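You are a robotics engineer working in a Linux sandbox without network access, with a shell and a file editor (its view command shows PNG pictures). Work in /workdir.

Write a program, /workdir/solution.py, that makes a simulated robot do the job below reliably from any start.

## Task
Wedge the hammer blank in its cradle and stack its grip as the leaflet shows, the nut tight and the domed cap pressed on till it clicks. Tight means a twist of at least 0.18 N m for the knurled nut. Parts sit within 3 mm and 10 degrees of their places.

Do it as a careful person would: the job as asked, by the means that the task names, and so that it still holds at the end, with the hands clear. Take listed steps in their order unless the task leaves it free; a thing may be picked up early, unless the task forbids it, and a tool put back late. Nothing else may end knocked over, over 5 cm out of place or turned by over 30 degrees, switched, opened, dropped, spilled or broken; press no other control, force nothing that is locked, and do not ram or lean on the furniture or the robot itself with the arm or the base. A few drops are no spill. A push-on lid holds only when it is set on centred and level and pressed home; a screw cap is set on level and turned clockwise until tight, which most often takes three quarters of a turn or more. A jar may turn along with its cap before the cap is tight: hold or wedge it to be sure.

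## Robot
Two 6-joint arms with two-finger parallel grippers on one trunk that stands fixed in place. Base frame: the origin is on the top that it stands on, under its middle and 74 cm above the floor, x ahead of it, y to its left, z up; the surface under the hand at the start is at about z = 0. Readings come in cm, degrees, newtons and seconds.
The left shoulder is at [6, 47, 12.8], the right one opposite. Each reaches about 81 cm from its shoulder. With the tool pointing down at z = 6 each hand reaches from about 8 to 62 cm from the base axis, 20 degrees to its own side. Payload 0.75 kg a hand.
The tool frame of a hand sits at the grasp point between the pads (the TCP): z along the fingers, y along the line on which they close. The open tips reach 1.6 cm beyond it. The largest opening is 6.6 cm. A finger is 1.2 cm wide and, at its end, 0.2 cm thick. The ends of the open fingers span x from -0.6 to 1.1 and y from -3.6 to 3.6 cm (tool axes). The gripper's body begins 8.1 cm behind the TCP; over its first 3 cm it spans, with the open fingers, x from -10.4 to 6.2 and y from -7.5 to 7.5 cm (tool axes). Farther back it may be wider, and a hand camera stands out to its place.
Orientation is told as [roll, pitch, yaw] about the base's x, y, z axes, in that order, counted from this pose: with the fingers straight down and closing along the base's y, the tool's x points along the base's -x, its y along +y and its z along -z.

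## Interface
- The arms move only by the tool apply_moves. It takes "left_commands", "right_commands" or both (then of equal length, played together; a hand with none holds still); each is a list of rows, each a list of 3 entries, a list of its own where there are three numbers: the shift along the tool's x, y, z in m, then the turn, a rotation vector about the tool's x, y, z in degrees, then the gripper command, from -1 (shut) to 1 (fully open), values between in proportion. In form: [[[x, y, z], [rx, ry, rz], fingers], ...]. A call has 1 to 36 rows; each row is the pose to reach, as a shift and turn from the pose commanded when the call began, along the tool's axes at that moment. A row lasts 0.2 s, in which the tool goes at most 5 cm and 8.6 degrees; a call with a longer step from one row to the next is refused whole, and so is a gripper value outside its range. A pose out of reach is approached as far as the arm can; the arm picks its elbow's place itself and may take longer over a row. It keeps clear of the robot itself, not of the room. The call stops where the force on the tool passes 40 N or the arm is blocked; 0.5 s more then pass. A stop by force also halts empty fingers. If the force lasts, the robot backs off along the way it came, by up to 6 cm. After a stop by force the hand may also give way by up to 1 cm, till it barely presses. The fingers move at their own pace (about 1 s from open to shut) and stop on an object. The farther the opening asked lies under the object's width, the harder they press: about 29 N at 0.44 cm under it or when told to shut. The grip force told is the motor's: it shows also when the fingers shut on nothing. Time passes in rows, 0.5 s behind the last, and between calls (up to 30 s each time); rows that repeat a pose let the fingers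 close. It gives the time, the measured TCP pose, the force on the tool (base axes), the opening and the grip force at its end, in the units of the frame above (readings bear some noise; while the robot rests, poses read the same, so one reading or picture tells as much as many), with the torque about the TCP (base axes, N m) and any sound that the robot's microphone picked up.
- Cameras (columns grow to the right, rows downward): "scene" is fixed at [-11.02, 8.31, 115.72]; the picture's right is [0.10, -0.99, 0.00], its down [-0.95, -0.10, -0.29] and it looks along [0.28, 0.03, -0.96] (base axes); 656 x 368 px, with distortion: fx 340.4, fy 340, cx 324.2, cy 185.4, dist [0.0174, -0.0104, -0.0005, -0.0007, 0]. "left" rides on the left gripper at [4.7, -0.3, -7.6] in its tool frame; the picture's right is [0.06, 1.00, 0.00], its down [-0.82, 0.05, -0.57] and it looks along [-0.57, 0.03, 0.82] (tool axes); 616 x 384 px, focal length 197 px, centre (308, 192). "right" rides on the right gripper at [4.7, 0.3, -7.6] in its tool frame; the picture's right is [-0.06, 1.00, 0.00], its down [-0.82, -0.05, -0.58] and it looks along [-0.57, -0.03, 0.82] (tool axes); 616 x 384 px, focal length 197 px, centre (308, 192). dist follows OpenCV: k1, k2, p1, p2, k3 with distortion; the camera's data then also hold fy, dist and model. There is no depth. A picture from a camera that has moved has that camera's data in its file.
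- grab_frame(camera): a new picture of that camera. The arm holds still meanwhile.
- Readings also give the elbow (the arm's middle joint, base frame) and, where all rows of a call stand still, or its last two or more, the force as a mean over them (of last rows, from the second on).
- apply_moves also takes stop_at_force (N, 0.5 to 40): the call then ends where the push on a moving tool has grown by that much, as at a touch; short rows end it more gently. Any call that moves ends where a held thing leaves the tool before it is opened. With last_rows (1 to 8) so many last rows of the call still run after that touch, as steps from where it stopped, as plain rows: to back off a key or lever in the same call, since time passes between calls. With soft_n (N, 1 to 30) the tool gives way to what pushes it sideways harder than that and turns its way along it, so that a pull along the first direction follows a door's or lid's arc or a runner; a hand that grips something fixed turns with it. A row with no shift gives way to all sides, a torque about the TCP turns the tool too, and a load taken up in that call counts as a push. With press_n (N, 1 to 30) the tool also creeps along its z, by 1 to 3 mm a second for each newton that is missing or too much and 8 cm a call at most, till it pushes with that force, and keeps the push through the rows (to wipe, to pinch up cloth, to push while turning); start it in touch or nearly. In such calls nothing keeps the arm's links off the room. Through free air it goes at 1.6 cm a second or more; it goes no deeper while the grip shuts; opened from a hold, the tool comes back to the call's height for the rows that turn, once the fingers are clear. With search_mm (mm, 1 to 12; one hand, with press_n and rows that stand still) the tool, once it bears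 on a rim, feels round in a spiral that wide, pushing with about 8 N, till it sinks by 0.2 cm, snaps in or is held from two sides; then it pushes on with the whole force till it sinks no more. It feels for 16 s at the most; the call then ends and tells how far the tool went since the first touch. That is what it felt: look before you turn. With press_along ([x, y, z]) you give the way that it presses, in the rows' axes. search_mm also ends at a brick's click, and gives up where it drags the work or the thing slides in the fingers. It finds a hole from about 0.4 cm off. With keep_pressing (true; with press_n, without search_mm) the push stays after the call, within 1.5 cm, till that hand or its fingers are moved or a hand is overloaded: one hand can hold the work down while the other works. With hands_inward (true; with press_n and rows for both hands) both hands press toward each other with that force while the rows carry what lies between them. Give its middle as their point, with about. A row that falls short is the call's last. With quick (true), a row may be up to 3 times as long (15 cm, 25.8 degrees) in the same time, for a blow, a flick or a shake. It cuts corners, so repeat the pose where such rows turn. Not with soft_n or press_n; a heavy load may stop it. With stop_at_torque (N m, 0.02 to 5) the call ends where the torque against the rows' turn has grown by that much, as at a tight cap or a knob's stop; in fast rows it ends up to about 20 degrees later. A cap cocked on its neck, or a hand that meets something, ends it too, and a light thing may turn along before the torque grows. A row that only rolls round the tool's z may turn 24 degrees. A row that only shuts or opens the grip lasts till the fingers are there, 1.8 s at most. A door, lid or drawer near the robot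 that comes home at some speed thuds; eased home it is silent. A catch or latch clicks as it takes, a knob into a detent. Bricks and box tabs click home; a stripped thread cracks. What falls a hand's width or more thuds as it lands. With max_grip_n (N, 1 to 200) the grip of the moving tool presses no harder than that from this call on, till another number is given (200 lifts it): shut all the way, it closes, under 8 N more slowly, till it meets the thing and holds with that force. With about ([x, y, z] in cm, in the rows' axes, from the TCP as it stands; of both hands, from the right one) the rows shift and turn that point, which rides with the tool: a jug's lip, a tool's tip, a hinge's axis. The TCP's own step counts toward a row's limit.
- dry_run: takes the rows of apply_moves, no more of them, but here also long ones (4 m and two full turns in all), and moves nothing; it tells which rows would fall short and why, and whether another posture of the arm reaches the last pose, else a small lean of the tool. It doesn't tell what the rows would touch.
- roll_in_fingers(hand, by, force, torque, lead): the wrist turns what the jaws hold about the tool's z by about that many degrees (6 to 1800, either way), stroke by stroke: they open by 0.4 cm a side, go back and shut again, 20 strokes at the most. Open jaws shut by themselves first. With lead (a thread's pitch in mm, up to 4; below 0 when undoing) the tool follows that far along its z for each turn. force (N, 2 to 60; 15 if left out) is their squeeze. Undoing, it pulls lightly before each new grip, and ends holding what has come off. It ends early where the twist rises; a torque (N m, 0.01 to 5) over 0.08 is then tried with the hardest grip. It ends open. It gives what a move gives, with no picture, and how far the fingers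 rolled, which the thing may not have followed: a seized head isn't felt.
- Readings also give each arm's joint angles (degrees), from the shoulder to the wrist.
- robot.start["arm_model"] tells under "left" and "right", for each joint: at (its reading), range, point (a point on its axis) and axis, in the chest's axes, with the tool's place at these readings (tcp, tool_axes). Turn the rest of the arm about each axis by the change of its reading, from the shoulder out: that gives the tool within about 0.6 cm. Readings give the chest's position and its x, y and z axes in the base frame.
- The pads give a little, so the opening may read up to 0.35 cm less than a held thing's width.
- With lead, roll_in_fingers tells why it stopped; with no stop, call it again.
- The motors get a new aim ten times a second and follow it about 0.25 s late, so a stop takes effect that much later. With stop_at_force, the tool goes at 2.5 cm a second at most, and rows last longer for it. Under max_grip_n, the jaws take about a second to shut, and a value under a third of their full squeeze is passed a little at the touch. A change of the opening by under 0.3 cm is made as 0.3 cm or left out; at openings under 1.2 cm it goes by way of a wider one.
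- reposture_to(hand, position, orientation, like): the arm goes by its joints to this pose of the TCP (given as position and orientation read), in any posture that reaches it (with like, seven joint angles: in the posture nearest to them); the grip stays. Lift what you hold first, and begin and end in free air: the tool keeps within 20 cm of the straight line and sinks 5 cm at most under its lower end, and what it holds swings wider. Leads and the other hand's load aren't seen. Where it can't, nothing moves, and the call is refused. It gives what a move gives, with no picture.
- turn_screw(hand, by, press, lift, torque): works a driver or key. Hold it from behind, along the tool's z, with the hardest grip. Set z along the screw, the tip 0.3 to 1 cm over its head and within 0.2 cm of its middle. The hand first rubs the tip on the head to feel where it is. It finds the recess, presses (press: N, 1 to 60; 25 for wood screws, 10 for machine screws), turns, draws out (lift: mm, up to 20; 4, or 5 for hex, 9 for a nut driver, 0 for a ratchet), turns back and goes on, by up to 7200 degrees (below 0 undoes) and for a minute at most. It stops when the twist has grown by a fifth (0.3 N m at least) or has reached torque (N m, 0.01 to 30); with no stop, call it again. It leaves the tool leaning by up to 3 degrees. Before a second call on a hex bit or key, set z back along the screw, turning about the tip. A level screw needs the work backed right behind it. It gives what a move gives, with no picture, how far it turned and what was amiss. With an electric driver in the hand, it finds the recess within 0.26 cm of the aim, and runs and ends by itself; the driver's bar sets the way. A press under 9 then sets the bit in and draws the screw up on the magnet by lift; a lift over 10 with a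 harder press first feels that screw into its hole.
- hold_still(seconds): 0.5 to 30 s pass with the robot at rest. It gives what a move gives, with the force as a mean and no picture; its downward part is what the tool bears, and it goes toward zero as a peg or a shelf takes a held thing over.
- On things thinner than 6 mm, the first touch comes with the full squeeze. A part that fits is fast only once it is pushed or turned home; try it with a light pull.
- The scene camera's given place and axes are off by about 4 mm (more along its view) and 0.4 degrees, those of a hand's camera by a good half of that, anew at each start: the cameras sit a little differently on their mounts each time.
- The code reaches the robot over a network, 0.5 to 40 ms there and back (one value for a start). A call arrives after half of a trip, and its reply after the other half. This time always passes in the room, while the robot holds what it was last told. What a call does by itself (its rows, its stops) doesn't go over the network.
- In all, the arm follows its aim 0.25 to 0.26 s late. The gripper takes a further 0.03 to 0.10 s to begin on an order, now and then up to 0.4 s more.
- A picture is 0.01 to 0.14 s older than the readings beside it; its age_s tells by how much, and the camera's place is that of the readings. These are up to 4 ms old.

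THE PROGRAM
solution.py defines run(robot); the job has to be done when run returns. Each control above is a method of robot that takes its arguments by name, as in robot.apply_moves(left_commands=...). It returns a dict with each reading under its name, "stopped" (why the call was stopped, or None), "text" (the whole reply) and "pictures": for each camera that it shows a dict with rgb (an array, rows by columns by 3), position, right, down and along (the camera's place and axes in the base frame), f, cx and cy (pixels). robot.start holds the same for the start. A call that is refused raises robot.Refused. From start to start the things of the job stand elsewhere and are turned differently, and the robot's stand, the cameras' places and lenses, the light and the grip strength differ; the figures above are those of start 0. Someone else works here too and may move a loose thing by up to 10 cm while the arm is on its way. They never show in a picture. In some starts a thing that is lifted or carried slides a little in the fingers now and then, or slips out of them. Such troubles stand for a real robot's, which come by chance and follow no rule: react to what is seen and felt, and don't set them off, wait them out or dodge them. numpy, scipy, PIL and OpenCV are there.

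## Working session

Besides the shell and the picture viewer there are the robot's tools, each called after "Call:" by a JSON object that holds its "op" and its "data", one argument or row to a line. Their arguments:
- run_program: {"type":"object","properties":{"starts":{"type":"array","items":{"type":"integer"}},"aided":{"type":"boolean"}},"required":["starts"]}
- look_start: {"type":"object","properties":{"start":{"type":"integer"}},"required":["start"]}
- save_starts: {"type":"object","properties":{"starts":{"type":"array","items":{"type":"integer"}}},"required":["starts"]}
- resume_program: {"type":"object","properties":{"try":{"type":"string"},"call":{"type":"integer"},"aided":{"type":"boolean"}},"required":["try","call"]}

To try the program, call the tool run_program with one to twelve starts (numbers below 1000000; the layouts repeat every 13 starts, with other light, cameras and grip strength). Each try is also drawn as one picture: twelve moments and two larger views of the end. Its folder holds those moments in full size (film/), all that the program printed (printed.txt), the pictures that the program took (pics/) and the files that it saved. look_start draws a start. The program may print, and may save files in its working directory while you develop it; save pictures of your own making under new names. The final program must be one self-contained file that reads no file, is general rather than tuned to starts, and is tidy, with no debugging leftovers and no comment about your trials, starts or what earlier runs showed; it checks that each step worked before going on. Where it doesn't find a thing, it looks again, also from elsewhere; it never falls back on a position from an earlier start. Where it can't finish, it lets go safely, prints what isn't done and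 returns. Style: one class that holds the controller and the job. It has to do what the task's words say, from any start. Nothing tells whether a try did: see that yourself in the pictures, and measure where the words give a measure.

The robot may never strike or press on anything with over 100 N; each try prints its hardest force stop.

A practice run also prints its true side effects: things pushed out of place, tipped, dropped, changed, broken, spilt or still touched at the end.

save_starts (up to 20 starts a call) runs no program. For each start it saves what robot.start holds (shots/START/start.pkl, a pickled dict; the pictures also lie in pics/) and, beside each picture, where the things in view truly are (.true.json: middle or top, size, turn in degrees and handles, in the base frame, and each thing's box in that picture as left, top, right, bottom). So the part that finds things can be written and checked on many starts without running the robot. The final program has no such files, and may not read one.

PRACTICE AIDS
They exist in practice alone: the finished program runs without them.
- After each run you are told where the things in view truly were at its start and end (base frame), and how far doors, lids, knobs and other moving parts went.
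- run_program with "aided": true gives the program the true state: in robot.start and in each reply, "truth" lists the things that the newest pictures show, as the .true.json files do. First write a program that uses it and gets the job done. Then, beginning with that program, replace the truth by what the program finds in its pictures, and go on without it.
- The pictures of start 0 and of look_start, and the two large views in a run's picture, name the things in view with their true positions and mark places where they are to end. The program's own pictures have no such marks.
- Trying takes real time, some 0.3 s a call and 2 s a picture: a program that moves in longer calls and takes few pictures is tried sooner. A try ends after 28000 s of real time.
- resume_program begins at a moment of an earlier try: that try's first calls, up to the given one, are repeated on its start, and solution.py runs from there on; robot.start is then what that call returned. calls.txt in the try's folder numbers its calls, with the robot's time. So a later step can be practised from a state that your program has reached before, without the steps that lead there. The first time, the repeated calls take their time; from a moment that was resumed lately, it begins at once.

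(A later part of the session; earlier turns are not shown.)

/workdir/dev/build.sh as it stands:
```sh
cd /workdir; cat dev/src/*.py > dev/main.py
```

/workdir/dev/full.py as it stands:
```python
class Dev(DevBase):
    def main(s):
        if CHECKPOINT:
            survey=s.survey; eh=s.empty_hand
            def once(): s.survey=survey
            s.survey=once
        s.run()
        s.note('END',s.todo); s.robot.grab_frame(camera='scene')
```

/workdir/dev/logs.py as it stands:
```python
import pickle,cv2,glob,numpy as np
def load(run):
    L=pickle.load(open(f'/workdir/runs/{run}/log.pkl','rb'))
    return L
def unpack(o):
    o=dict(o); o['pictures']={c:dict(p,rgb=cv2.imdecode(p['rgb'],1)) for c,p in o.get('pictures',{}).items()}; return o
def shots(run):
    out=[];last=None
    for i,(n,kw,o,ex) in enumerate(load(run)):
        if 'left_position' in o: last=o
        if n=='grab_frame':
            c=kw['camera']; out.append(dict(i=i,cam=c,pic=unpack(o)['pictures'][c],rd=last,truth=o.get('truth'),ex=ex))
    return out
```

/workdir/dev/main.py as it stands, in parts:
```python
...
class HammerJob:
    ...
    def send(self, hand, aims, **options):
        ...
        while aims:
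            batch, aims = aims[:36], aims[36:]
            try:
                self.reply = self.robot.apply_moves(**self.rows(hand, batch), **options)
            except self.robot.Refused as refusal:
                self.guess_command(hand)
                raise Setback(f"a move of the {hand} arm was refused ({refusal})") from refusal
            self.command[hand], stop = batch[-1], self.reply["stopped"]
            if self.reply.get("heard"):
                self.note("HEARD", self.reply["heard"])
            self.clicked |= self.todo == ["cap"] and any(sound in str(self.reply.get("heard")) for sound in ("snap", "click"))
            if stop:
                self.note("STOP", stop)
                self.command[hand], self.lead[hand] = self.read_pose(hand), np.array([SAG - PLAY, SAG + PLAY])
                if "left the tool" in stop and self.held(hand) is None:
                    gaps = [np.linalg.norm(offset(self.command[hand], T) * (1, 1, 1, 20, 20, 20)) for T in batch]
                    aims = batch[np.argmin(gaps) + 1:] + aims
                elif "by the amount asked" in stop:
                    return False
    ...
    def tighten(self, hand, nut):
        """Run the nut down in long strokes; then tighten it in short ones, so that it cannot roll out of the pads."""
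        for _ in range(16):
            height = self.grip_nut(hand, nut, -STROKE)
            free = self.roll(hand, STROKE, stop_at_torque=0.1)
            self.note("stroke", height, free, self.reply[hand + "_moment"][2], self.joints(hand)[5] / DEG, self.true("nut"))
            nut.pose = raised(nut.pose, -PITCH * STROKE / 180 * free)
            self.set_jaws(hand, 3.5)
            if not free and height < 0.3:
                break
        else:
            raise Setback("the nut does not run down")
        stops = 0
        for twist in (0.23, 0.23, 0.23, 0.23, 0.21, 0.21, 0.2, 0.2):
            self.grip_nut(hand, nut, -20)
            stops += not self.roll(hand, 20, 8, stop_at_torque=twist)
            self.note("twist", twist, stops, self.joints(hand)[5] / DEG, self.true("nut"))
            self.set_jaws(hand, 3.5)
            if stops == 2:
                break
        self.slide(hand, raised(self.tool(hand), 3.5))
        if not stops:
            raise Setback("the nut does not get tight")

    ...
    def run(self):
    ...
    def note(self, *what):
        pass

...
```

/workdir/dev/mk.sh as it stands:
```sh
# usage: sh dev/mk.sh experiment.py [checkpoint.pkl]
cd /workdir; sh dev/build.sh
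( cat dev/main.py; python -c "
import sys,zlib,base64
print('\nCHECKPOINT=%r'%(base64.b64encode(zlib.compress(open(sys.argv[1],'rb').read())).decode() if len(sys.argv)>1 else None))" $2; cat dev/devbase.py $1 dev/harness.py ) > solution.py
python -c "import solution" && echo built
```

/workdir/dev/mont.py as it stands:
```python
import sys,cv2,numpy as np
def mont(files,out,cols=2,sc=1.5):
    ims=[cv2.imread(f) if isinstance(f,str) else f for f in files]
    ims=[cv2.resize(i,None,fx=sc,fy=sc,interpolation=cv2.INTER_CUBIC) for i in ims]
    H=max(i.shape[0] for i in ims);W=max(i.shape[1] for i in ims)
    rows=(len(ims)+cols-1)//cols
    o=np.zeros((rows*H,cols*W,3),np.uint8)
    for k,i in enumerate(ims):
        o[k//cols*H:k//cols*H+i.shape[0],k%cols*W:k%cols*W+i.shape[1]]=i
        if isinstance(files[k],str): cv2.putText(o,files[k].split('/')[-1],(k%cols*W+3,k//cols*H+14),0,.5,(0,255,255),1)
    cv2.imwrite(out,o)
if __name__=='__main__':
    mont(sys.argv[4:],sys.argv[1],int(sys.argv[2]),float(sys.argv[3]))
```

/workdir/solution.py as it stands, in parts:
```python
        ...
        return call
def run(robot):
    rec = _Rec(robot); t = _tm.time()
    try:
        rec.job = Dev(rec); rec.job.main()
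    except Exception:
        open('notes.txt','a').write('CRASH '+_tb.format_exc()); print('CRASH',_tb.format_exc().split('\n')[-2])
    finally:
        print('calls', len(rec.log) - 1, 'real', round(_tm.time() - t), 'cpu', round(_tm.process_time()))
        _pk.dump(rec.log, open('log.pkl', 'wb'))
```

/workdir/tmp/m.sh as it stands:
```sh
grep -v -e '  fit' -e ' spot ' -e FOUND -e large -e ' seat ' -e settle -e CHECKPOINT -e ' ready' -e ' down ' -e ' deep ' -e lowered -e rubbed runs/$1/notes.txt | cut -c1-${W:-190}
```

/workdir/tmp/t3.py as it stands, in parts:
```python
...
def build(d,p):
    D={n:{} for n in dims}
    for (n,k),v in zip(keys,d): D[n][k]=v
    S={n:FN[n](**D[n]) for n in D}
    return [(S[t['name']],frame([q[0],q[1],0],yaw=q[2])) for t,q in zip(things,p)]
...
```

```bash
cd /workdir && cat > dev/final.py <<'EOF'
import re,subprocess,sys
subprocess.run(['sh','dev/build.sh'])
s=open('dev/main.py').read()
s=s.replace('''            if self.reply.get("heard"):
                self.note("HEARD", self.reply["heard"])
''','')
s=re.sub(r'\n    def note\w*\(self[^\n]*\n        pass\n','',s)
s=re.sub(r'^ *self\.note\w*\(.*\n','',s,flags=re.M)
s=s.rstrip('\n')+'\n\n\ndef run(robot):\n    HammerJob(robot).run()\n'
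assert 'note' not in s and 'self.true' not in s
open(sys.argv[1] if len(sys.argv)>1 else 'solution.py','w').write(s)
compile(s,'x','exec'); print('final',s.count('\n'),'lines')
EOF
python dev/final.py tmp/final.py && (python -m pyflakes tmp/final.py 2>&1 || true) | head; awk 'length>140' tmp/final.py | wc -l; awk '{print length}' tmp/final.py | sort -n | tail -3; sh dev/mk.sh dev/full.py; rm -rf tmp/src_047; cp -r dev/src tmp/src_047
```

```text
final 1901 lines
python3.13: No module named pyflakes
4
143
144
144
built
```

Call:
{"op": "run_program", "data": {
  "starts": [111,112,113,114,115,116,117,118,119,120],
  "aided": true
}}

```text
start 111: the program ran to its end; ended at 954 s after 511 calls; force stops 0; side effects: none; picture: runs/047_start111/film.png
truly, at the start (base frame, cm): forged hammer blank middle [29.4, 23.2, 9.4], turned -107.0 degrees; oak wedge middle [22.3, -25.1, 2.3], turned -69.0 degrees; brass guard middle [1.7, -31.6, 0.4], turned -79.0 degrees; horn spacer middle [4.4, 10.4, 0.5], turned -49.0 degrees; fiber spacer middle [27.1, -20.6, 0.4], turned -114.0 degrees; leather washer middle [22.4, 29.2, 0.6], turned -99.0 degrees; leather washer middle [9.8, -21.5, 0.6], turned -90.0 degrees; bone ring middle [8.1, 25.6, 0.6], turned -103.0 degrees; leather washer middle [20.2, -34.4, 0.6], turned -88.0 degrees; leather washer middle [16.6, 16.7, 0.6], turned -89.0 degrees; fiber spacer middle [6.8, 31.2, 0.4], turned -36.0 degrees; horn spacer middle [11.6, -26.3, 0.5], turned -91.0 degrees; steel pommel middle [19.0, 22.9, 0.5], turned -101.0 degrees; knurled nut middle [16.6, -21.6, 0.6], turned -116.0 degrees; domed cap middle [27.1, -27.2, 0.8], turned -91.0 degrees; mug middle [49.0, -49.5, 4.8], turned -99.0 degrees
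truly, at the end (base frame, cm): forged hammer blank middle [18.0, -2.0, 10.2], turned -89.0 degrees; oak wedge middle [20.2, -2.0, 3.1], turned -90.0 degrees; brass guard middle [18.0, -2.0, 6.7], turned 90.0 degrees; horn spacer middle [18.0, -2.0, 7.6], turned -90.0 degrees; fiber spacer middle [18.0, -2.0, 8.5], turned -90.0 degrees; leather washer middle [18.0, -2.0, 12.8], turned -90.0 degrees; leather washer middle [18.0, -2.0, 10.5], turned -90.0 degrees; bone ring middle [18.0, -2.0, 11.7], turned 90.0 degrees; leather washer middle [18.0, -2.0, 13.9], turned 90.0 degrees; leather washer middle [18.0, -2.0, 9.4], turned -90.0 degrees; fiber spacer middle [18.0, -2.0, 14.9], turned -89.0 degrees; steel pommel middle [18.0, -2.0, 16.7], turned -89.0 degrees; knurled nut middle [18.0, -2.0, 17.8], turned 159.0 degrees; domed cap middle [18.0, -2.0, 19.5], turned -59.0 degrees; grip chart middle [47.0, -27.8, 13.3], turned -69.0 degrees; mug middle [49.0, -49.5, 4.8], turned -99.0 degrees
Setback: the horn is not where it was.
The hammer is done.
calls 511 real 1264 cpu 94

start 112: the program ran to its end; ended at 1003 s after 550 calls; force stops 0; side effects: none; picture: runs/047_start112/film.png
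truly, at the start (base frame, cm): forged hammer blank middle [25.5, 27.1, 9.4], turned -64.0 degrees; oak wedge middle [19.1, -13.4, 2.3], turned -57.0 degrees; brass guard middle [0.4, -34.7, 0.4], turned -140.0 degrees; horn spacer middle [3.1, 9.6, 0.5], turned -92.0 degrees; fiber spacer middle [6.6, -12.3, 0.4], turned -94.0 degrees; leather washer middle [-2.2, 33.1, 0.6], turned -116.0 degrees; leather washer middle [9.7, -18.9, 0.6], turned -78.0 degrees; leather washer middle [17.8, -25.1, 0.6], turned -82.0 degrees; leather washer middle [10.0, 16.0, 0.6], turned -80.0 degrees; fiber spacer middle [14.4, 33.2, 0.4], turned -83.0 degrees; horn spacer middle [-3.3, -11.7, 0.5], turned -71.0 degrees; steel pommel middle [9.5, 28.9, 0.5], turned -93.0 degrees; knurled nut middle [13.2, -13.3, 0.6], turned -77.0 degrees; domed cap middle [23.9, -21.9, 0.8], turned -102.0 degrees; mug middle [44.0, -44.5, 4.8], turned -99.0 degrees; grip chart middle [39.2, -24.1, 13.3], turned -88.0 degrees
truly, at the end (base frame, cm): forged hammer blank middle [13.0, 3.0, 10.2], turned -90.0 degrees; oak wedge middle [15.1, 3.0, 3.1], turned 89.0 degrees; brass guard middle [13.0, 3.0, 6.7], turned 91.0 degrees; leather washer middle [13.0, 3.0, 13.9], turned -90.0 degrees; bone ring middle [13.0, 3.0, 11.7], turned -90.0 degrees; steel pommel middle [13.0, 3.0, 16.7], turned -91.0 degrees; knurled nut middle [13.0, 3.0, 17.8], turned -160.0 degrees; domed cap middle [13.0, 3.0, 19.5], turned -75.0 degrees; grip chart middle [39.2, -24.1, 13.3], turned -88.0 degrees; mug middle [44.0, -44.5, 4.8], turned -99.0 degrees; masking tape middle [44.0, 50.5, 1.3], turned -81.0 degrees; leaflet middle [44.3, 12.8, 13.3], turned -91.0 degrees
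Setback: the guard had to be drawn clear first.
The hammer is done.
calls 550 real 1319 cpu 108

start 113: the program ran to its end; ended at 1516 s after 703 calls; force stops 0; side effects: none; picture: runs/047_start113/film.png
truly, at the start (base frame, cm): forged hammer blank middle [32.4, 31.1, 9.4], turned -71.0 degrees; oak wedge middle [32.6, -6.5, 2.3], turned -105.0 degrees; brass guard middle [13.1, -33.0, 0.4], turned -135.0 degrees; horn spacer middle [1.3, 18.5, 0.5], turned -102.0 degrees; fiber spacer middle [28.2, -13.4, 0.4], turned -82.0 degrees; leather washer middle [23.0, 40.6, 0.6], turned -121.0 degrees; leather washer middle [16.9, -4.8, 0.6], turned -72.0 degrees; bone ring middle [5.3, 33.2, 0.6], turned -53.0 degrees; leather washer middle [3.3, -22.3, 0.6], turned -111.0 degrees; leather washer middle [13.5, 21.5, 0.6], turned -129.0 degrees; fiber spacer middle [18.0, 46.9, 0.4], turned -96.0 degrees; horn spacer middle [0.1, -9.1, 0.5], turned -51.0 degrees; steel pommel middle [24.2, 24.8, 0.5], turned -70.0 degrees; knurled nut middle [10.7, -4.7, 0.6], turned -104.0 degrees; domed cap middle [20.9, -13.9, 0.8], turned -111.0 degrees; mug middle [49.0, -39.5, 4.8], turned -99.0 degrees
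truly, at the end (base frame, cm): forged hammer blank middle [18.7, 7.2, 10.6], turned -90.0 degrees; oak wedge middle [20.2, 7.9, 3.1], turned 90.0 degrees; brass guard middle [18.4, 7.5, 7.1], turned 87.0 degrees; horn spacer middle [18.5, 7.4, 8.0], turned -89.0 degrees; fiber spacer middle [18.5, 7.3, 8.9], turned -89.0 degrees; leather washer middle [18.9, 6.9, 13.2], turned -91.0 degrees; leather washer middle [18.6, 7.3, 9.8], turned -91.0 degrees; bone ring middle [18.8, 7.0, 12.0], turned -90.0 degrees; leather washer middle [19.0, 6.8, 14.3], turned 89.0 degrees; leather washer middle [18.7, 7.2, 10.9], turned -91.0 degrees; fiber spacer middle [19.1, 6.7, 15.2], turned -91.0 degrees; horn spacer middle [19.2, 6.6, 16.1], turned -91.0 degrees; steel pommel middle [19.3, 6.5, 17.1], turned -91.0 degrees; knurled nut middle [19.3, 6.5, 18.2], turned -178.0 degrees; domed cap middle [20.9, -13.9, 0.8], turned -111.0 degrees; mug middle [49.0, -39.5, 4.8], turned -99.0 degrees
Setback: the fingers did not close on the nut.
Setback: the nut is not where it was.
Setback: the nut is not where it was.
Setback: the nut was not found.
Setback: the nut is not where it was.
Setback: the nut was not found.
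Setback: the nut is not where it was.
Not done: fitting nut, cap.
calls 703 real 1810 cpu 265

start 114: the program ran to its end; ended at 933 s after 517 calls; force stops 0; side effects: none; picture: runs/047_start114/film.png
truly, at the start (base frame, cm): forged hammer blank middle [24.4, 27.1, 9.4], turned -100.0 degrees; oak wedge middle [21.5, -14.3, 2.3], turned -120.0 degrees; brass guard middle [-0.9, -35.3, 0.4], turned -134.0 degrees; horn spacer middle [12.1, 10.1, 0.5], turned -104.0 degrees; fiber spacer middle [25.8, -21.8, 0.4], turned -63.0 degrees; leather washer middle [15.6, 30.6, 0.6], turned -119.0 degrees; leather washer middle [1.7, -15.6, 0.6], turned -71.0 degrees; bone ring middle [-2.4, 13.8, 0.6], turned -104.0 degrees; leather washer middle [21.4, -37.6, 0.6], turned -94.0 degrees; leather washer middle [19.0, 11.1, 0.6], turned -97.0 degrees; fiber spacer middle [8.7, 20.3, 0.4], turned -51.0 degrees; horn spacer middle [8.5, -26.9, 0.5], turned -88.0 degrees; steel pommel middle [17.3, 23.6, 0.5], turned -82.0 degrees; knurled nut middle [19.8, -23.9, 0.6], turned -86.0 degrees; domed cap middle [25.8, -27.0, 0.8], turned -61.0 degrees; mug middle [49.0, -49.5, 4.8], turned -99.0 degrees
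truly, at the end (base frame, cm): forged hammer blank middle [18.0, -1.9, 10.2], turned -90.0 degrees; oak wedge middle [20.2, -2.0, 3.1], turned 90.0 degrees; brass guard middle [17.9, -1.9, 6.7], turned 90.0 degrees; horn spacer middle [17.9, -1.9, 7.6], turned -90.0 degrees; fiber spacer middle [17.9, -1.9, 8.5], turned 90.0 degrees; leather washer middle [18.0, -1.9, 12.8], turned 89.0 degrees; leather washer middle [17.9, -1.9, 10.5], turned -91.0 degrees; bone ring middle [17.9, -1.9, 11.7], turned -91.0 degrees; leather washer middle [18.0, -1.9, 13.9], turned 89.0 degrees; leather washer middle [17.9, -1.9, 9.4], turned -91.0 degrees; fiber spacer middle [18.0, -1.9, 14.9], turned -92.0 degrees; steel pommel middle [18.0, -1.9, 16.7], turned -92.0 degrees; knurled nut middle [18.0, -1.9, 17.8], turned -165.0 degrees; domed cap middle [18.0, -1.9, 19.5], turned -15.0 degrees; grip chart middle [39.6, -21.7, 13.3], turned -93.0 degrees; leaflet middle [39.1, 14.0, 13.3], turned -89.0 degrees
The hammer is done.
calls 517 real 1291 cpu 70

start 115: the program ran to its end; ended at 928 s after 528 calls; force stops 0; side effects: none; picture: runs/047_start115/film.png
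truly, at the start (base frame, cm): forged hammer blank middle [33.3, 28.1, 9.4], turned -118.0 degrees; oak wedge middle [28.8, -3.5, 2.3], turned -109.0 degrees; brass guard middle [1.8, -21.7, 0.4], turned -137.0 degrees; horn spacer middle [6.1, 9.1, 0.5], turned -110.0 degrees; fiber spacer middle [27.0, -13.9, 0.4], turned -91.0 degrees; leather washer middle [25.9, 24.7, 0.6], turned -70.0 degrees; leather washer middle [13.1, -14.9, 0.6], turned -95.0 degrees; bone ring middle [-3.1, 21.5, 0.6], turned -69.0 degrees; leather washer middle [24.1, -22.6, 0.6], turned -69.0 degrees; leather washer middle [22.7, 13.6, 0.6], turned -133.0 degrees; fiber spacer middle [3.2, 34.7, 0.4], turned -91.0 degrees; horn spacer middle [8.0, -23.6, 0.5], turned -69.0 degrees; steel pommel middle [22.0, 32.4, 0.5], turned -92.0 degrees; knurled nut middle [20.1, -12.6, 0.6], turned -92.0 degrees; domed cap middle [25.5, -28.9, 0.8], turned -59.0 degrees; mug middle [49.0, -44.5, 4.8], turned -99.0 degrees
truly, at the end (base frame, cm): forged hammer blank middle [18.0, 3.0, 10.2], turned -90.0 degrees; oak wedge middle [20.2, 3.0, 3.1], turned -90.0 degrees; brass guard middle [18.0, 3.0, 6.7], turned -91.0 degrees; horn spacer middle [18.0, 3.0, 7.6], turned -90.0 degrees; fiber spacer middle [18.0, 3.0, 8.5], turned -90.0 degrees; leather washer middle [18.1, 3.0, 12.8], turned -90.0 degrees; leather washer middle [18.0, 3.0, 10.5], turned -89.0 degrees; bone ring middle [18.1, 3.0, 11.7], turned -90.0 degrees; leather washer middle [18.1, 3.0, 13.9], turned -90.0 degrees; leather washer middle [18.1, 3.0, 9.4], turned -89.0 degrees; fiber spacer middle [18.0, 3.0, 14.9], turned 90.0 degrees; steel pommel middle [18.0, 3.0, 16.7], turned 89.0 degrees; knurled nut middle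 [18.0, 3.0, 17.8], turned 164.0 degrees; domed cap middle [18.0, 3.0, 19.5], turned -47.0 degrees; mug middle [49.0, -44.5, 4.8], turned -99.0 degrees; leaflet middle [49.7, 18.9, 13.3], turned -85.0 degrees
The hammer is done.
calls 528 real 1201 cpu 62

start 116: the program ran to its end; ended at 1378 s after 663 calls; force stops 0; side effects: none; picture: runs/047_start116/film.png
truly, at the start (base frame, cm): forged hammer blank middle [33.3, 21.7, 9.4], turned -76.0 degrees; oak wedge middle [31.3, -11.1, 2.3], turned -57.0 degrees; brass guard middle [-0.1, -27.8, 0.4], turned -155.0 degrees; horn spacer middle [9.0, 7.8, 0.5], turned -47.0 degrees; fiber spacer middle [15.8, -18.8, 0.4], turned -95.0 degrees; leather washer middle [8.4, 25.0, 0.6], turned -111.0 degrees; leather washer middle [8.7, -18.2, 0.6], turned -88.0 degrees; bone ring middle [-0.2, 25.5, 0.6], turned -69.0 degrees; leather washer middle [8.0, -28.9, 0.6], turned -120.0 degrees; leather washer middle [2.4, 11.6, 0.6], turned -84.0 degrees; fiber spacer middle [19.9, 28.7, 0.4], turned -92.0 degrees; horn spacer middle [9.7, -34.6, 0.5], turned -103.0 degrees; knurled nut middle [21.9, -13.5, 0.6], turned -108.0 degrees; domed cap middle [22.0, -25.5, 0.8], turned -120.0 degrees; mug middle [49.0, -49.5, 4.8], turned -99.0 degrees; grip chart middle [41.4, -28.9, 13.3], turned -102.0 degrees
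truly, at the end (base frame, cm): forged hammer blank middle [18.0, -2.0, 10.2], turned -89.0 degrees; oak wedge middle [20.1, -1.9, 3.1], turned 90.0 degrees; brass guard middle [18.0, -2.0, 6.7], turned 91.0 degrees; horn spacer middle [18.0, -2.0, 7.6], turned -89.0 degrees; fiber spacer middle [18.0, -2.0, 8.5], turned -89.0 degrees; leather washer middle [18.0, -2.0, 13.9], turned 91.0 degrees; leather washer middle [18.0, -2.0, 9.4], turned -88.0 degrees; bone ring middle [18.0, -2.0, 11.7], turned 92.0 degrees; leather washer middle [18.0, -2.0, 12.8], turned 91.0 degrees; leather washer middle [18.0, -2.0, 10.5], turned -88.0 degrees; fiber spacer middle [18.0, -2.0, 14.9], turned 91.0 degrees; horn spacer middle [18.0, -2.0, 15.7], turned 90.0 degrees; steel pommel middle [18.0, -2.0, 16.7], turned 90.0 degrees; knurled nut middle [18.0, -2.0, 17.8], turned 136.0 degrees; domed cap middle [18.0, -2.0, 19.5], turned -96.0 degrees; grip chart middle [41.4, -28.9, 13.3], turned -102.0 degrees
Setback: the bone is not where it was.
Setback: the fingers met something beside the bone.
Setback: the nut was not found.
The hammer is done.
calls 663 real 1667 cpu 246

start 117: the program ran to its end; ended at 829 s after 464 calls; force stops 0; side effects: none; picture: runs/047_start117/film.png
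truly, at the start (base frame, cm): forged hammer blank middle [32.8, 23.6, 9.4], turned -85.0 degrees; oak wedge middle [27.5, 0.5, 2.3], turned -88.0 degrees; brass guard middle [1.3, -15.9, 0.4], turned -136.0 degrees; horn spacer middle [1.9, 18.5, 0.5], turned -65.0 degrees; fiber spacer middle [21.9, -11.4, 0.4], turned -127.0 degrees; leather washer middle [22.6, 41.6, 0.6], turned -90.0 degrees; leather washer middle [10.6, -0.8, 0.6], turned -78.0 degrees; bone ring middle [-0.7, 26.7, 0.6], turned -66.0 degrees; leather washer middle [16.4, -25.2, 0.6], turned -62.0 degrees; leather washer middle [11.1, 22.4, 0.6], turned -142.0 degrees; fiber spacer middle [19.0, 36.3, 0.4], turned -75.0 degrees; horn spacer middle [0.9, -10.0, 0.5], turned -97.0 degrees; steel pommel middle [25.0, 26.4, 0.5], turned -134.0 degrees; knurled nut middle [22.7, -2.9, 0.6], turned -61.0 degrees; domed cap middle [22.6, -20.9, 0.8], turned -70.0 degrees; mug middle [49.0, -39.5, 4.8], turned -99.0 degrees
truly, at the end (base frame, cm): forged hammer blank middle [18.0, 8.0, 10.2], turned -90.0 degrees; oak wedge middle [20.1, 7.9, 3.1], turned -91.0 degrees; brass guard middle [18.0, 8.0, 6.7], turned -89.0 degrees; leather washer middle [18.0, 7.9, 13.9], turned 88.0 degrees; leather washer middle [18.0, 8.0, 9.4], turned -92.0 degrees; bone ring middle [18.0, 8.0, 11.7], turned 88.0 degrees; leather washer middle [18.0, 7.9, 12.8], turned 88.0 degrees; steel pommel middle [18.0, 8.0, 16.7], turned -92.0 degrees; knurled nut middle [18.0, 8.0, 17.8], turned -163.0 degrees; domed cap middle [18.0, 8.0, 19.5], turned -3.0 degrees; grip chart middle [40.1, -17.6, 13.3], turned -105.0 degrees; leaflet middle [47.3, 19.3, 13.3], turned -92.0 degrees; mug middle [49.0, -39.5, 4.8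], turned -99.0 degrees
The hammer is done.
calls 464 real 1140 cpu 61

start 118: the program ran to its end; ended at 1033 s after 561 calls; force stops 0; side effects: none; picture: runs/047_start118/film.png
truly, at the start (base frame, cm): forged hammer blank middle [34.4, 20.0, 9.4], turned -107.0 degrees; oak wedge middle [19.0, -22.1, 2.3], turned -70.0 degrees; brass guard middle [2.0, -26.2, 0.4], turned -84.0 degrees; horn spacer middle [12.4, 10.2, 0.5], turned -86.0 degrees; fiber spacer middle [27.5, -25.6, 0.4], turned -128.0 degrees; leather washer middle [28.9, 24.5, 0.6], turned -84.0 degrees; leather washer middle [7.4, -21.9, 0.6], turned -70.0 degrees; bone ring middle [1.0, 26.6, 0.6], turned -62.0 degrees; leather washer middle [24.5, -35.7, 0.6], turned -75.0 degrees; leather washer middle [4.7, 10.4, 0.6], turned -107.0 degrees; fiber spacer middle [16.4, 32.6, 0.4], turned -93.0 degrees; horn spacer middle [7.0, -27.9, 0.5], turned -77.0 degrees; steel pommel middle [22.5, 28.7, 0.5], turned -65.0 degrees; knurled nut middle [13.3, -21.8, 0.6], turned -116.0 degrees; domed cap middle [29.3, -21.0, 0.8], turned -110.0 degrees; leaflet middle [49.4, 7.7, 13.3], turned -89.0 degrees
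truly, at the end (base frame, cm): forged hammer blank middle [18.0, -2.0, 10.2], turned -89.0 degrees; oak wedge middle [20.1, -1.9, 3.1], turned 90.0 degrees; brass guard middle [18.0, -2.0, 6.7], turned 91.0 degrees; horn spacer middle [18.0, -2.0, 7.6], turned -89.0 degrees; fiber spacer middle [18.0, -2.0, 8.5], turned -89.0 degrees; leather washer middle [18.0, -2.0, 12.8], turned -91.0 degrees; leather washer middle [18.0, -2.0, 10.5], turned -91.0 degrees; bone ring middle [18.0, -2.0, 11.7], turned -90.0 degrees; leather washer middle [18.0, -2.0, 13.9], turned 90.0 degrees; leather washer middle [18.0, -2.0, 9.4], turned -91.0 degrees; fiber spacer middle [18.0, -2.0, 14.9], turned 91.0 degrees; horn spacer middle [18.0, -2.0, 15.8], turned 91.0 degrees; steel pommel middle [18.0, -2.0, 16.8], turned -90.0 degrees; knurled nut middle [18.0, -2.0, 17.8], turned 164.0 degrees; domed cap middle [18.0, -2.0, 19.5], turned -65.0 degrees; grip chart middle [43.4, -29.2, 13.3], turned -81.0 degrees
Setback: the fiber is not where it was.
The hammer is done.
calls 561 real 1355 cpu 100

start 119: the program ran to its end; ended at 1025 s after 541 calls; force stops 0; side effects: none; picture: runs/047_start119/film.png
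truly, at the start (base frame, cm): forged hammer blank middle [25.9, 16.5, 9.4], turned -80.0 degrees; oak wedge middle [33.9, -8.0, 2.3], turned -89.0 degrees; brass guard middle [8.8, -33.3, 0.4], turned -145.0 degrees; horn spacer middle [0.2, 10.4, 0.5], turned -102.0 degrees; fiber spacer middle [20.0, -19.2, 0.4], turned -107.0 degrees; leather washer middle [26.2, 30.7, 0.6], turned -67.0 degrees; leather washer middle [2.6, -17.8, 0.6], turned -37.0 degrees; bone ring middle [10.1, 30.4, 0.6], turned -87.0 degrees; leather washer middle [8.8, -20.0, 0.6], turned -69.0 degrees; leather washer middle [17.4, 19.6, 0.6], turned -81.0 degrees; fiber spacer middle [20.1, 28.8, 0.4], turned -70.0 degrees; horn spacer middle [21.3, -25.5, 0.5], turned -44.0 degrees; steel pommel middle [2.0, 28.8, 0.5], turned -100.0 degrees; knurled nut middle [11.6, -9.1, 0.6], turned -59.0 degrees; domed cap middle [14.9, -14.4, 0.8], turned -84.0 degrees; mug middle [49.0, -44.5, 4.8], turned -99.0 degrees
truly, at the end (base frame, cm): forged hammer blank middle [18.0, 3.0, 10.2], turned -90.0 degrees; oak wedge middle [20.2, 3.1, 3.1], turned 90.0 degrees; brass guard middle [18.0, 3.1, 6.7], turned -91.0 degrees; horn spacer middle [18.0, 3.0, 7.6], turned -90.0 degrees; fiber spacer middle [18.0, 3.0, 8.5], turned -90.0 degrees; leather washer middle [18.0, 3.0, 13.9], turned -90.0 degrees; leather washer middle [18.0, 3.1, 12.8], turned -90.0 degrees; bone ring middle [18.0, 3.1, 11.7], turned 91.0 degrees; leather washer middle [18.0, 3.1, 9.4], turned -89.0 degrees; steel pommel middle [18.0, 3.1, 16.7], turned 89.0 degrees; knurled nut middle [18.0, 3.0, 17.8], turned -153.0 degrees; domed cap middle [18.0, 3.0, 19.5], turned -79.0 degrees; grip chart middle [40.6, -23.3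, 13.3], turned -100.0 degrees; leaflet middle [45.2, 18.5, 13.3], turned -88.0 degrees; mug middle [49.0, -44.5, 4.8], turned -99.0 degrees; masking tape middle [49.0, 50.5, 1.3], turned -81.0 degrees
Setback: the fingers did not close on the guard.
The hammer is done.
calls 541 real 1355 cpu 155

start 120: the program ran to its end; ended at 1044 s after 558 calls; force stops 0; side effects: none; picture: runs/047_start120/film.png
truly, at the start (base frame, cm): forged hammer blank middle [23.1, 23.9, 9.4], turned -91.0 degrees; oak wedge middle [33.9, -8.3, 2.3], turned -127.0 degrees; brass guard middle [-3.1, -29.1, 0.4], turned -116.0 degrees; horn spacer middle [3.3, 11.4, 0.5], turned -57.0 degrees; fiber spacer middle [7.0, -22.2, 0.4], turned -58.0 degrees; leather washer middle [6.6, 21.1, 0.6], turned -86.0 degrees; leather washer middle [9.4, -9.1, 0.6], turned -44.0 degrees; bone ring middle [-1.2, 23.8, 0.6], turned -72.0 degrees; leather washer middle [7.8, -34.2, 0.6], turned -71.0 degrees; leather washer middle [12.3, 17.0, 0.6], turned -95.0 degrees; fiber spacer middle [5.7, 34.4, 0.4], turned -52.0 degrees; horn spacer middle [1.4, -17.0, 0.5], turned -116.0 degrees; steel pommel middle [28.9, 15.6, 0.5], turned -87.0 degrees; knurled nut middle [17.9, -22.4, 0.6], turned -108.0 degrees; domed cap middle [21.5, -28.6, 0.8], turned -107.0 degrees; mug middle [49.0, -49.5, 4.8], turned -99.0 degrees
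truly, at the end (base frame, cm): forged hammer blank middle [18.0, -1.9, 10.2], turned -90.0 degrees; oak wedge middle [20.1, -2.0, 3.1], turned 90.0 degrees; brass guard middle [18.0, -2.0, 6.7], turned -90.0 degrees; horn spacer middle [18.0, -1.9, 7.6], turned -89.0 degrees; fiber spacer middle [18.0, -1.9, 8.5], turned -89.0 degrees; leather washer middle [18.1, -2.0, 12.8], turned -90.0 degrees; leather washer middle [18.0, -1.9, 9.4], turned -90.0 degrees; bone ring middle [18.1, -2.0, 11.7], turned 90.0 degrees; leather washer middle [18.1, -2.0, 13.9], turned 90.0 degrees; leather washer middle [18.0, -1.9, 10.5], turned -90.0 degrees; fiber spacer middle [18.0, -2.0, 14.9], turned 88.0 degrees; steel pommel middle [18.1, -2.0, 16.8], turned -90.0 degrees; knurled nut middle [18.0, -1.9, 17.8], turned -164.0 degrees; domed cap middle [18.0, -1.9, 19.5], turned -88.0 degrees; grip chart middle [41.0, -25.7, 13.3], turned -65.0 degrees; mug middle [49.0, -49.5, 4.8], turned -99.0 degrees
Setback: the guard is not where it was.
The hammer is done.
calls 558 real 1388 cpu 118
```

```bash
cd /workdir; W=200 sh tmp/m.sh 047_start113 | awk '$1>=395 || $1<70' | head -90
```

```text
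31 81s trip blank left berth 0.10
38 92s width blank 0.58 0.58
40 94s end 1.00
46 109s blank in [ 0.21 -0.    1.04 -0.07  3.38  0.06]
50 114s confirm blank True [-0.05  0.05  0.  ] [([18.1, 8.0, 10.2], -90.0, [8.5, 2.6, 18.8])]
52 117s trip wedge left berth 1.61
54 124s recognise wedge 5.44 [ 5.44 -1.11 -2.05 -2.16 -1.11 -2.66 -2.18 -2.33 -2.63]
61 134s width wedge 3.50 3.60
405 722s stroke 0.58 True 0.15 154.52 [([18.0, 7.9, 18.4], 143.0, [2.7, 2.7, 1.2])]
410 735s stroke 0.55 True 0.11 154.33 [([18.0, 8.0, 18.3], -168.0, [2.7, 2.7, 1.2])]
415 748s stroke 0.44 True 0.10 154.21 [([18.0, 8.0, 18.3], -117.0, [2.7, 2.7, 1.2])]
421 763s stroke 0.38 True 0.15 154.67 [([18.0, 8.0, 18.2], -64.0, [2.7, 2.7, 1.2])]
426 776s stroke 0.27 True 0.14 154.53 [([18.0, 8.0, 18.1], -12.0, [2.7, 2.7, 1.2])]
431 789s stroke 0.17 True 0.11 154.41 [([18.0, 8.0, 18.0], 38.0, [2.7, 2.7, 1.2])]
438 803s STOP stopped in row 14 (left hand): the torque grew by the amount asked; the commanded pose is now the measured one
438 803s stroke 0.10 False -0.29 94.92 [([18.0, 8.0, 17.9], 89.0, [2.7, 2.7, 1.2])]
446 815s STOP stopped in row 6 (left hand): the torque grew by the amount asked; the commanded pose is now the measured one
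446 815s twist 0.23 1 5.47 [([18.0, 8.0, 17.9], -152.0, [2.7, 2.7, 1.2])]
454 827s STOP stopped in row 9 (left hand): the held thing left the tool; the commanded pose is now the measured one
455 828s twist 0.23 1 20.08 [([18.0, 8.0, 17.8], -178.0, [2.7, 2.7, 1.2])]
458 831s SLID nut 0.47 0.58 [ 0.38 -0.27  0.01] [0.33 0.79 0.85]
462 836s SETBACK the fingers did not close on the nut
493 914s trip nut right bench 2.48
495 917s SETBACK the nut is not where it was
526 1007s trip nut left bench 2.18
528 1010s SETBACK the nut is not where it was
581 1152s SETBACK the nut was not found
611 1248s trip nut right bench 1.08
613 1252s SETBACK the nut is not where it was
666 1392s SETBACK the nut was not found
696 1494s trip nut left room -3.86
698 1501s recognise nut 2.10 [-0.16  1.3   2.86 -1.22 -1.15  0.25  0.94  2.13  4.21]
698 1501s SETBACK the nut is not where it was
702 1516s END ['nut', 'cap']
```

```bash
cd /workdir && awk '$1>=436 && $1<=497' runs/047_start113/notes.txt | grep -v " spot " | cut -c1-200 | head -70; python - <<'EOF'
import sys;sys.path.insert(0,'/workdir/dev')
from viz import *
L=load('047_start113')
for i in range(436,464):
    n,kw,o,ex=L[i]
    if n=='grab_frame':
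        print(i,'frame',[(t['name'][:6],t['centre'],t.get('yaw')) for t in o['truth'] if 'blank' in t['name'] or 'nut' in t['name'] or 'wedge' in t['name']])
    else: print(i,n,len(kw.get('left_commands',[])),kw.get('stop_at_torque'),o['left_position'],o['left_orientation'],o['left_wrist_force'],o['left_moment'],o['left_grip_width'],o['left_grip_force'],o.get('heard'))
EOF
```

```text
436 797s settle [ 0.06  0.08 -0.07] 0.18 [ 0.07  0.05  0.06 -0.01 -0.27 -0.  ]
438 803s STOP stopped in row 14 (left hand): the torque grew by the amount asked; the commanded pose is now the measured one
438 803s stroke 0.10 False -0.29 94.92 [([18.0, 8.0, 17.9], 89.0, [2.7, 2.7, 1.2])]
441 807s   fit nut 0.71 93 4 [-0.06  0.12 -0.04] [-0.21 -0.09  0.31]
441 807s   fit cradle 0.87 216 0 [ 0.02 -0.01  0.02] [ 0.04 -0.03  0.03]
441 807s settle [ 0.08  0.   -0.12] 0.12 [-0.07 -0.05  0.31  0.05 -0.15 -0.08]
442 808s settle [ 0.09 -0.   -0.41] 1.33 [-0.03  0.49  0.1  -0.02  0.24  1.01]
443 809s settle [ 0.    0.03 -0.39] 0.80 [ 0.01  0.43  0.15 -0.1  -0.07  0.63]
444 810s settle [ 0.01 -0.   -0.27] 0.42 [ 0.02  0.27  0.15 -0.04 -0.06  0.23]
446 815s STOP stopped in row 6 (left hand): the torque grew by the amount asked; the commanded pose is now the measured one
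446 815s twist 0.23 1 5.47 [([18.0, 8.0, 17.9], -152.0, [2.7, 2.7, 1.2])]
449 817s   fit nut 0.76 91 2 [-0.02  0.07  0.12] [-0.24 -0.07  0.15]
449 817s   fit cradle 0.85 216 0 [ 0.01 -0.    0.01] [ 0.04 -0.01 -0.  ]
449 817s settle [ 0.04 -0.07 -0.23] 0.39 [-0.02  0.16  0.21  0.18 -0.03 -0.03]
450 819s settle [ 0.06  0.04 -0.23] 0.60 [-0.07  0.19  0.18 -0.03 -0.04  0.43]
451 820s settle [ 0.   -0.06 -0.21] 0.55 [0.04 0.24 0.08 0.06 0.04 0.44]
452 821s settle [-0.14  0.03 -0.14] 0.18 [ 0.02  0.2  -0.01  0.03 -0.32 -0.11]
454 827s STOP stopped in row 9 (left hand): the held thing left the tool; the commanded pose is now the measured one
455 828s twist 0.23 1 20.08 [([18.0, 8.0, 17.8], -178.0, [2.7, 2.7, 1.2])]
458 831s SLID nut 0.47 0.58 [ 0.38 -0.27  0.01] [0.33 0.79 0.85]
458 831s   fit nut 0.58 73 0 [ 0.01 -0.02 -0.04] [0.   0.09 0.17]
458 831s   fit cradle 0.85 215 0 [0.02 0.   0.01] [ 0.03 -0.01 -0.  ]
458 831s settle [-0.46 -0.47 -0.42] 0.52 [ 0.77  0.93 -0.49  0.14  0.06  0.75]
459 832s settle [ 0.23 -0.04 -0.83] 1.17 [-0.06  0.48  0.92  0.03 -0.23  0.  ]
460 834s settle [ 0.15 -0.08 -0.43] 0.76 [ 0.01  0.26  0.46  0.06  0.04 -0.  ]
461 835s settle [0.08 0.06 0.03] 0.11 [-0.06 -0.14  0.12 -0.1  -0.02 -0.06]
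462 836s SETBACK the fingers did not close on the nut
471 851s   fit cradle 0.92 97 0 [-0.01 -0.   -0.03] [-0.01 -0.01  0.  ]
473 855s   fit cradle 0.92 172 0 [-0.02 -0.03 -0.02] [-0.01 -0.01 -0.02]
475 861s   fit cradle 0.90 83 0 [-0.02  0.03  0.01] [ 0.02  0.03 -0.03]
477 864s   fit cradle 0.86 108 0 [ 0.02  0.03 -0.02] [ 0.03 -0.03  0.02]
479 867s   fit cradle 0.92 86 0 [-0.04 -0.01 -0.  ] [-0.01  0.01  0.01]
479 867s   fit jaws 0.94 274 0 [ 0.   -0.01  0.  ] [-0.01 -0.06 -0.  ]
482 875s   fit cradle 0.85 135 0 [-0.02  0.01 -0.  ] [ 0.02  0.02 -0.01]
484 880s   fit cradle 0.85 146 0 [ 0.01 -0.01  0.02] [ 0.01 -0.02 -0.04]
486 886s   fit cradle 0.82 148 0 [ 0.02  0.01 -0.03] [ 0.01 -0.01 -0.02]
488 889s   fit cradle 0.90 95 0 [-0.    0.03 -0.01] [ 0.04  0.   -0.  ]
490 891s   fit cradle 0.91 102 0 [ 0.01 -0.01 -0.02] [-0.01  0.01 -0.02]
490 891s   fit jaws 0.92 242 2 [-0.03  0.    0.  ] [ 0.05 -0.01  0.01]
491 896s seat nut [-4.59 -1.79  0.45 -2.81 -3.1  -1.24 -0.13  0.12  0.49 -0.38  4.21  1.1 ]
491 896s   fit nut 0.71 70 0 [ 0.13  0.14 -0.  ] [-0.04 -0.09 -0.16]
491 896s   fit cap 0.96 31 0 [ 0.02  0.   -0.24] [ 0.   -0.01  0.27]
491 896s   fit cap 0.82 31 1 [ 0.05  0.05 -0.45] [ 0.01 -0.01 -0.17]
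491 896s   fit cap 0.98 31 1 [ 0.02 -0.02 -0.33] [ 0.   -0.01  0.29]
491 896s FOUND cradle(18.5,7.6) leaflet(41.2,18.7) chart(40.9,-15.5) blank*(18.6,7.5) wedge*(20.4,7.5) nut(18.2,-52.7) cap(21.2,-14.3) MISSING 0
491 896s CHECKPOINT 13nut
493 914s trip nut right bench 2.48
495 917s   fit nut 0.21 75 5 [ 0.01 -0.48 -0.06] [ 2.3   4.64 -0.14]
495 917s SETBACK the nut is not where it was
436 apply_moves 3 None [18.73, 8.27, 19.18] [-3.8, -3.8, 79.8] [-0.9, 1.3, -0.9] [-0.09, 0.0, -0.04] 3.53 0.0 None
437 apply_moves 2 None [18.74, 8.27, 19.19] [-3.8, -3.8, 79.8] [-0.2, -0.1, 0.4] [0.04, -0.02, 0.01] 2.59 21.3 None
438 apply_moves 19 0.1 [18.8, 8.23, 19.14] [-2.1, 4.9, -169.5] [1.4, -2.5, 2.7] [0.17, 0.03, -0.29] 2.54 21.2 None
439 apply_moves 2 None [18.83, 8.2, 19.14] [-1.9, 4.9, -168.8] [1.1, -5.4, 2.7] [0.12, -0.03, -0.08] 3.55 0.1 None
440 apply_moves 10 None [18.8, 8.21, 19.13] [5.2, -0.3, -54.4] [1.1, -5.0, 3.0] [0.12, 0.03, -0.08] 3.55 0.1 None
441 frame [('forged', [18.0, 8.0, 10.2], -89.0), ('oak we', [20.1, 7.9, 3.1], 90.0), ('knurle', [18.0, 8.0, 17.9], -152.0)]
442 apply_moves 3 None [18.79, 8.21, 19.41] [5.0, -1.1, -53.4] [0.9, -1.9, -1.4] [-0.08, 0.03, -0.01] 3.55 0.0 None
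443 apply_moves 3 None [18.77, 8.29, 19.4] [5.2, -0.8, -53.8] [0.5, 1.8, -1.5] [-0.09, 0.0, 0.0] 3.55 0.0 None
444 apply_moves 3 None [18.75, 8.26, 19.28] [5.2, -0.6, -54.2] [-0.3, 2.1, -1.2] [-0.03, 0.02, -0.07] 3.55 0.1 None
445 apply_moves 2 None [18.74, 8.25, 19.28] [5.2, -0.6, -54.2] [0.1, 0.2, -0.2] [0.01, -0.08, 0.04] 2.54 21.3 None
446 apply_moves 10 0.23 [18.74, 8.27, 19.27] [4.8, 1.8, -79.9] [1.7, -3.4, 3.3] [0.16, 0.04, -0.15] 2.54 20.6 None
447 apply_moves 2 None [18.74, 8.2, 19.26] [4.8, 1.6, -79.8] [0.9, -5.1, 2.4] [0.12, -0.04, -0.1] 3.55 0.0 None
448 apply_moves 5 None [18.71, 8.23, 19.25] [5.0, -0.5, -54.4] [0.9, -3.3, 1.9] [0.14, -0.02, -0.1] 3.55 0.0 None
449 frame [('forged', [18.0, 8.0, 10.2], -91.0), ('oak we', [20.1, 7.9, 3.1], 90.0), ('knurle', [18.0, 8.0, 17.8], -178.0)]
450 apply_moves 3 None [18.81, 8.28, 19.26] [5.2, -0.6, -53.9] [0.6, 1.0, -1.9] [0.03, -0.02, -0.03] 3.55 0.0 None
451 apply_moves 3 None [18.7, 8.26, 19.24] [5.1, -0.6, -54.0] [-0.6, 1.0, -2.2] [-0.09, -0.05, -0.05] 3.55 0.1 None
452 apply_moves 3 None [18.68, 8.42, 19.17] [5.3, -0.1, -54.5] [-1.1, 1.7, -2.1] [0.07, 0.0, -0.03] 3.55 0.1 None
453 apply_moves 2 None [18.69, 8.33, 19.19] [5.2, -0.3, -54.5] [0.1, 2.2, -0.1] [0.03, 0.03, -0.01] 2.57 21.1 None
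454 apply_moves 10 0.23 [18.86, 8.53, 19.4] [4.6, 3.3, -93.7] [-0.3, 3.2, 0.0] [0.17, 0.03, 0.11] 0.0 14.7 None
455 apply_moves 2 0.23 [18.85, 8.53, 19.4] [4.3, 3.3, -94.3] [-1.4, 5.9, -1.9] [0.05, -0.01, 0.1] 0.0 14.9 None
456 apply_moves 2 None [18.47, 8.5, 19.42] [4.0, 3.5, -94.7] [-1.9, 4.9, 2.1] [0.21, 0.04, 0.11] 3.43 0.1 None
457 apply_moves 6 None [18.54, 8.21, 19.43] [5.0, -0.6, -55.6] [-2.3, 6.6, -2.7] [-0.03, -0.02, -0.11] 3.5 0.0 None
458 frame [('forged', [18.7, 7.2, 10.6], -90.0), ('oak we', [20.2, 7.9, 3.1], 90.0), ('knurle', [19.3, 6.5, 18.2], -178.0)]
459 apply_moves 4 None [19.27, 7.94, 19.84] [4.9, -1.2, -55.5] [-0.9, 0.9, 0.5] [0.01, -0.03, 0.01] 3.5 0.1 None
460 apply_moves 4 None [19.2, 7.97, 19.44] [5.0, -0.8, -55.6] [-0.3, -2.7, 1.8] [0.09, -0.05, -0.02] 3.5 0.1 None
461 apply_moves 3 None [19.27, 8.1, 18.99] [5.4, -0.1, -55.6] [0.3, -2.5, -0.6] [-0.01, -0.07, -0.02] 3.5 0.0 None
462 apply_moves 2 None [18.76, 8.3, 18.96] [5.3, 0.8, -55.9] [-2.2, 1.2, 1.9] [0.3, 0.11, 0.02] 0.0 16.4 None
463 apply_moves 8 None [18.64, 8.31, 26.9] [5.3, 0.9, -54.5] [-0.7, 1.6, -2.0] [-0.1, -0.03, -0.01] 0.0 16.8 None
```

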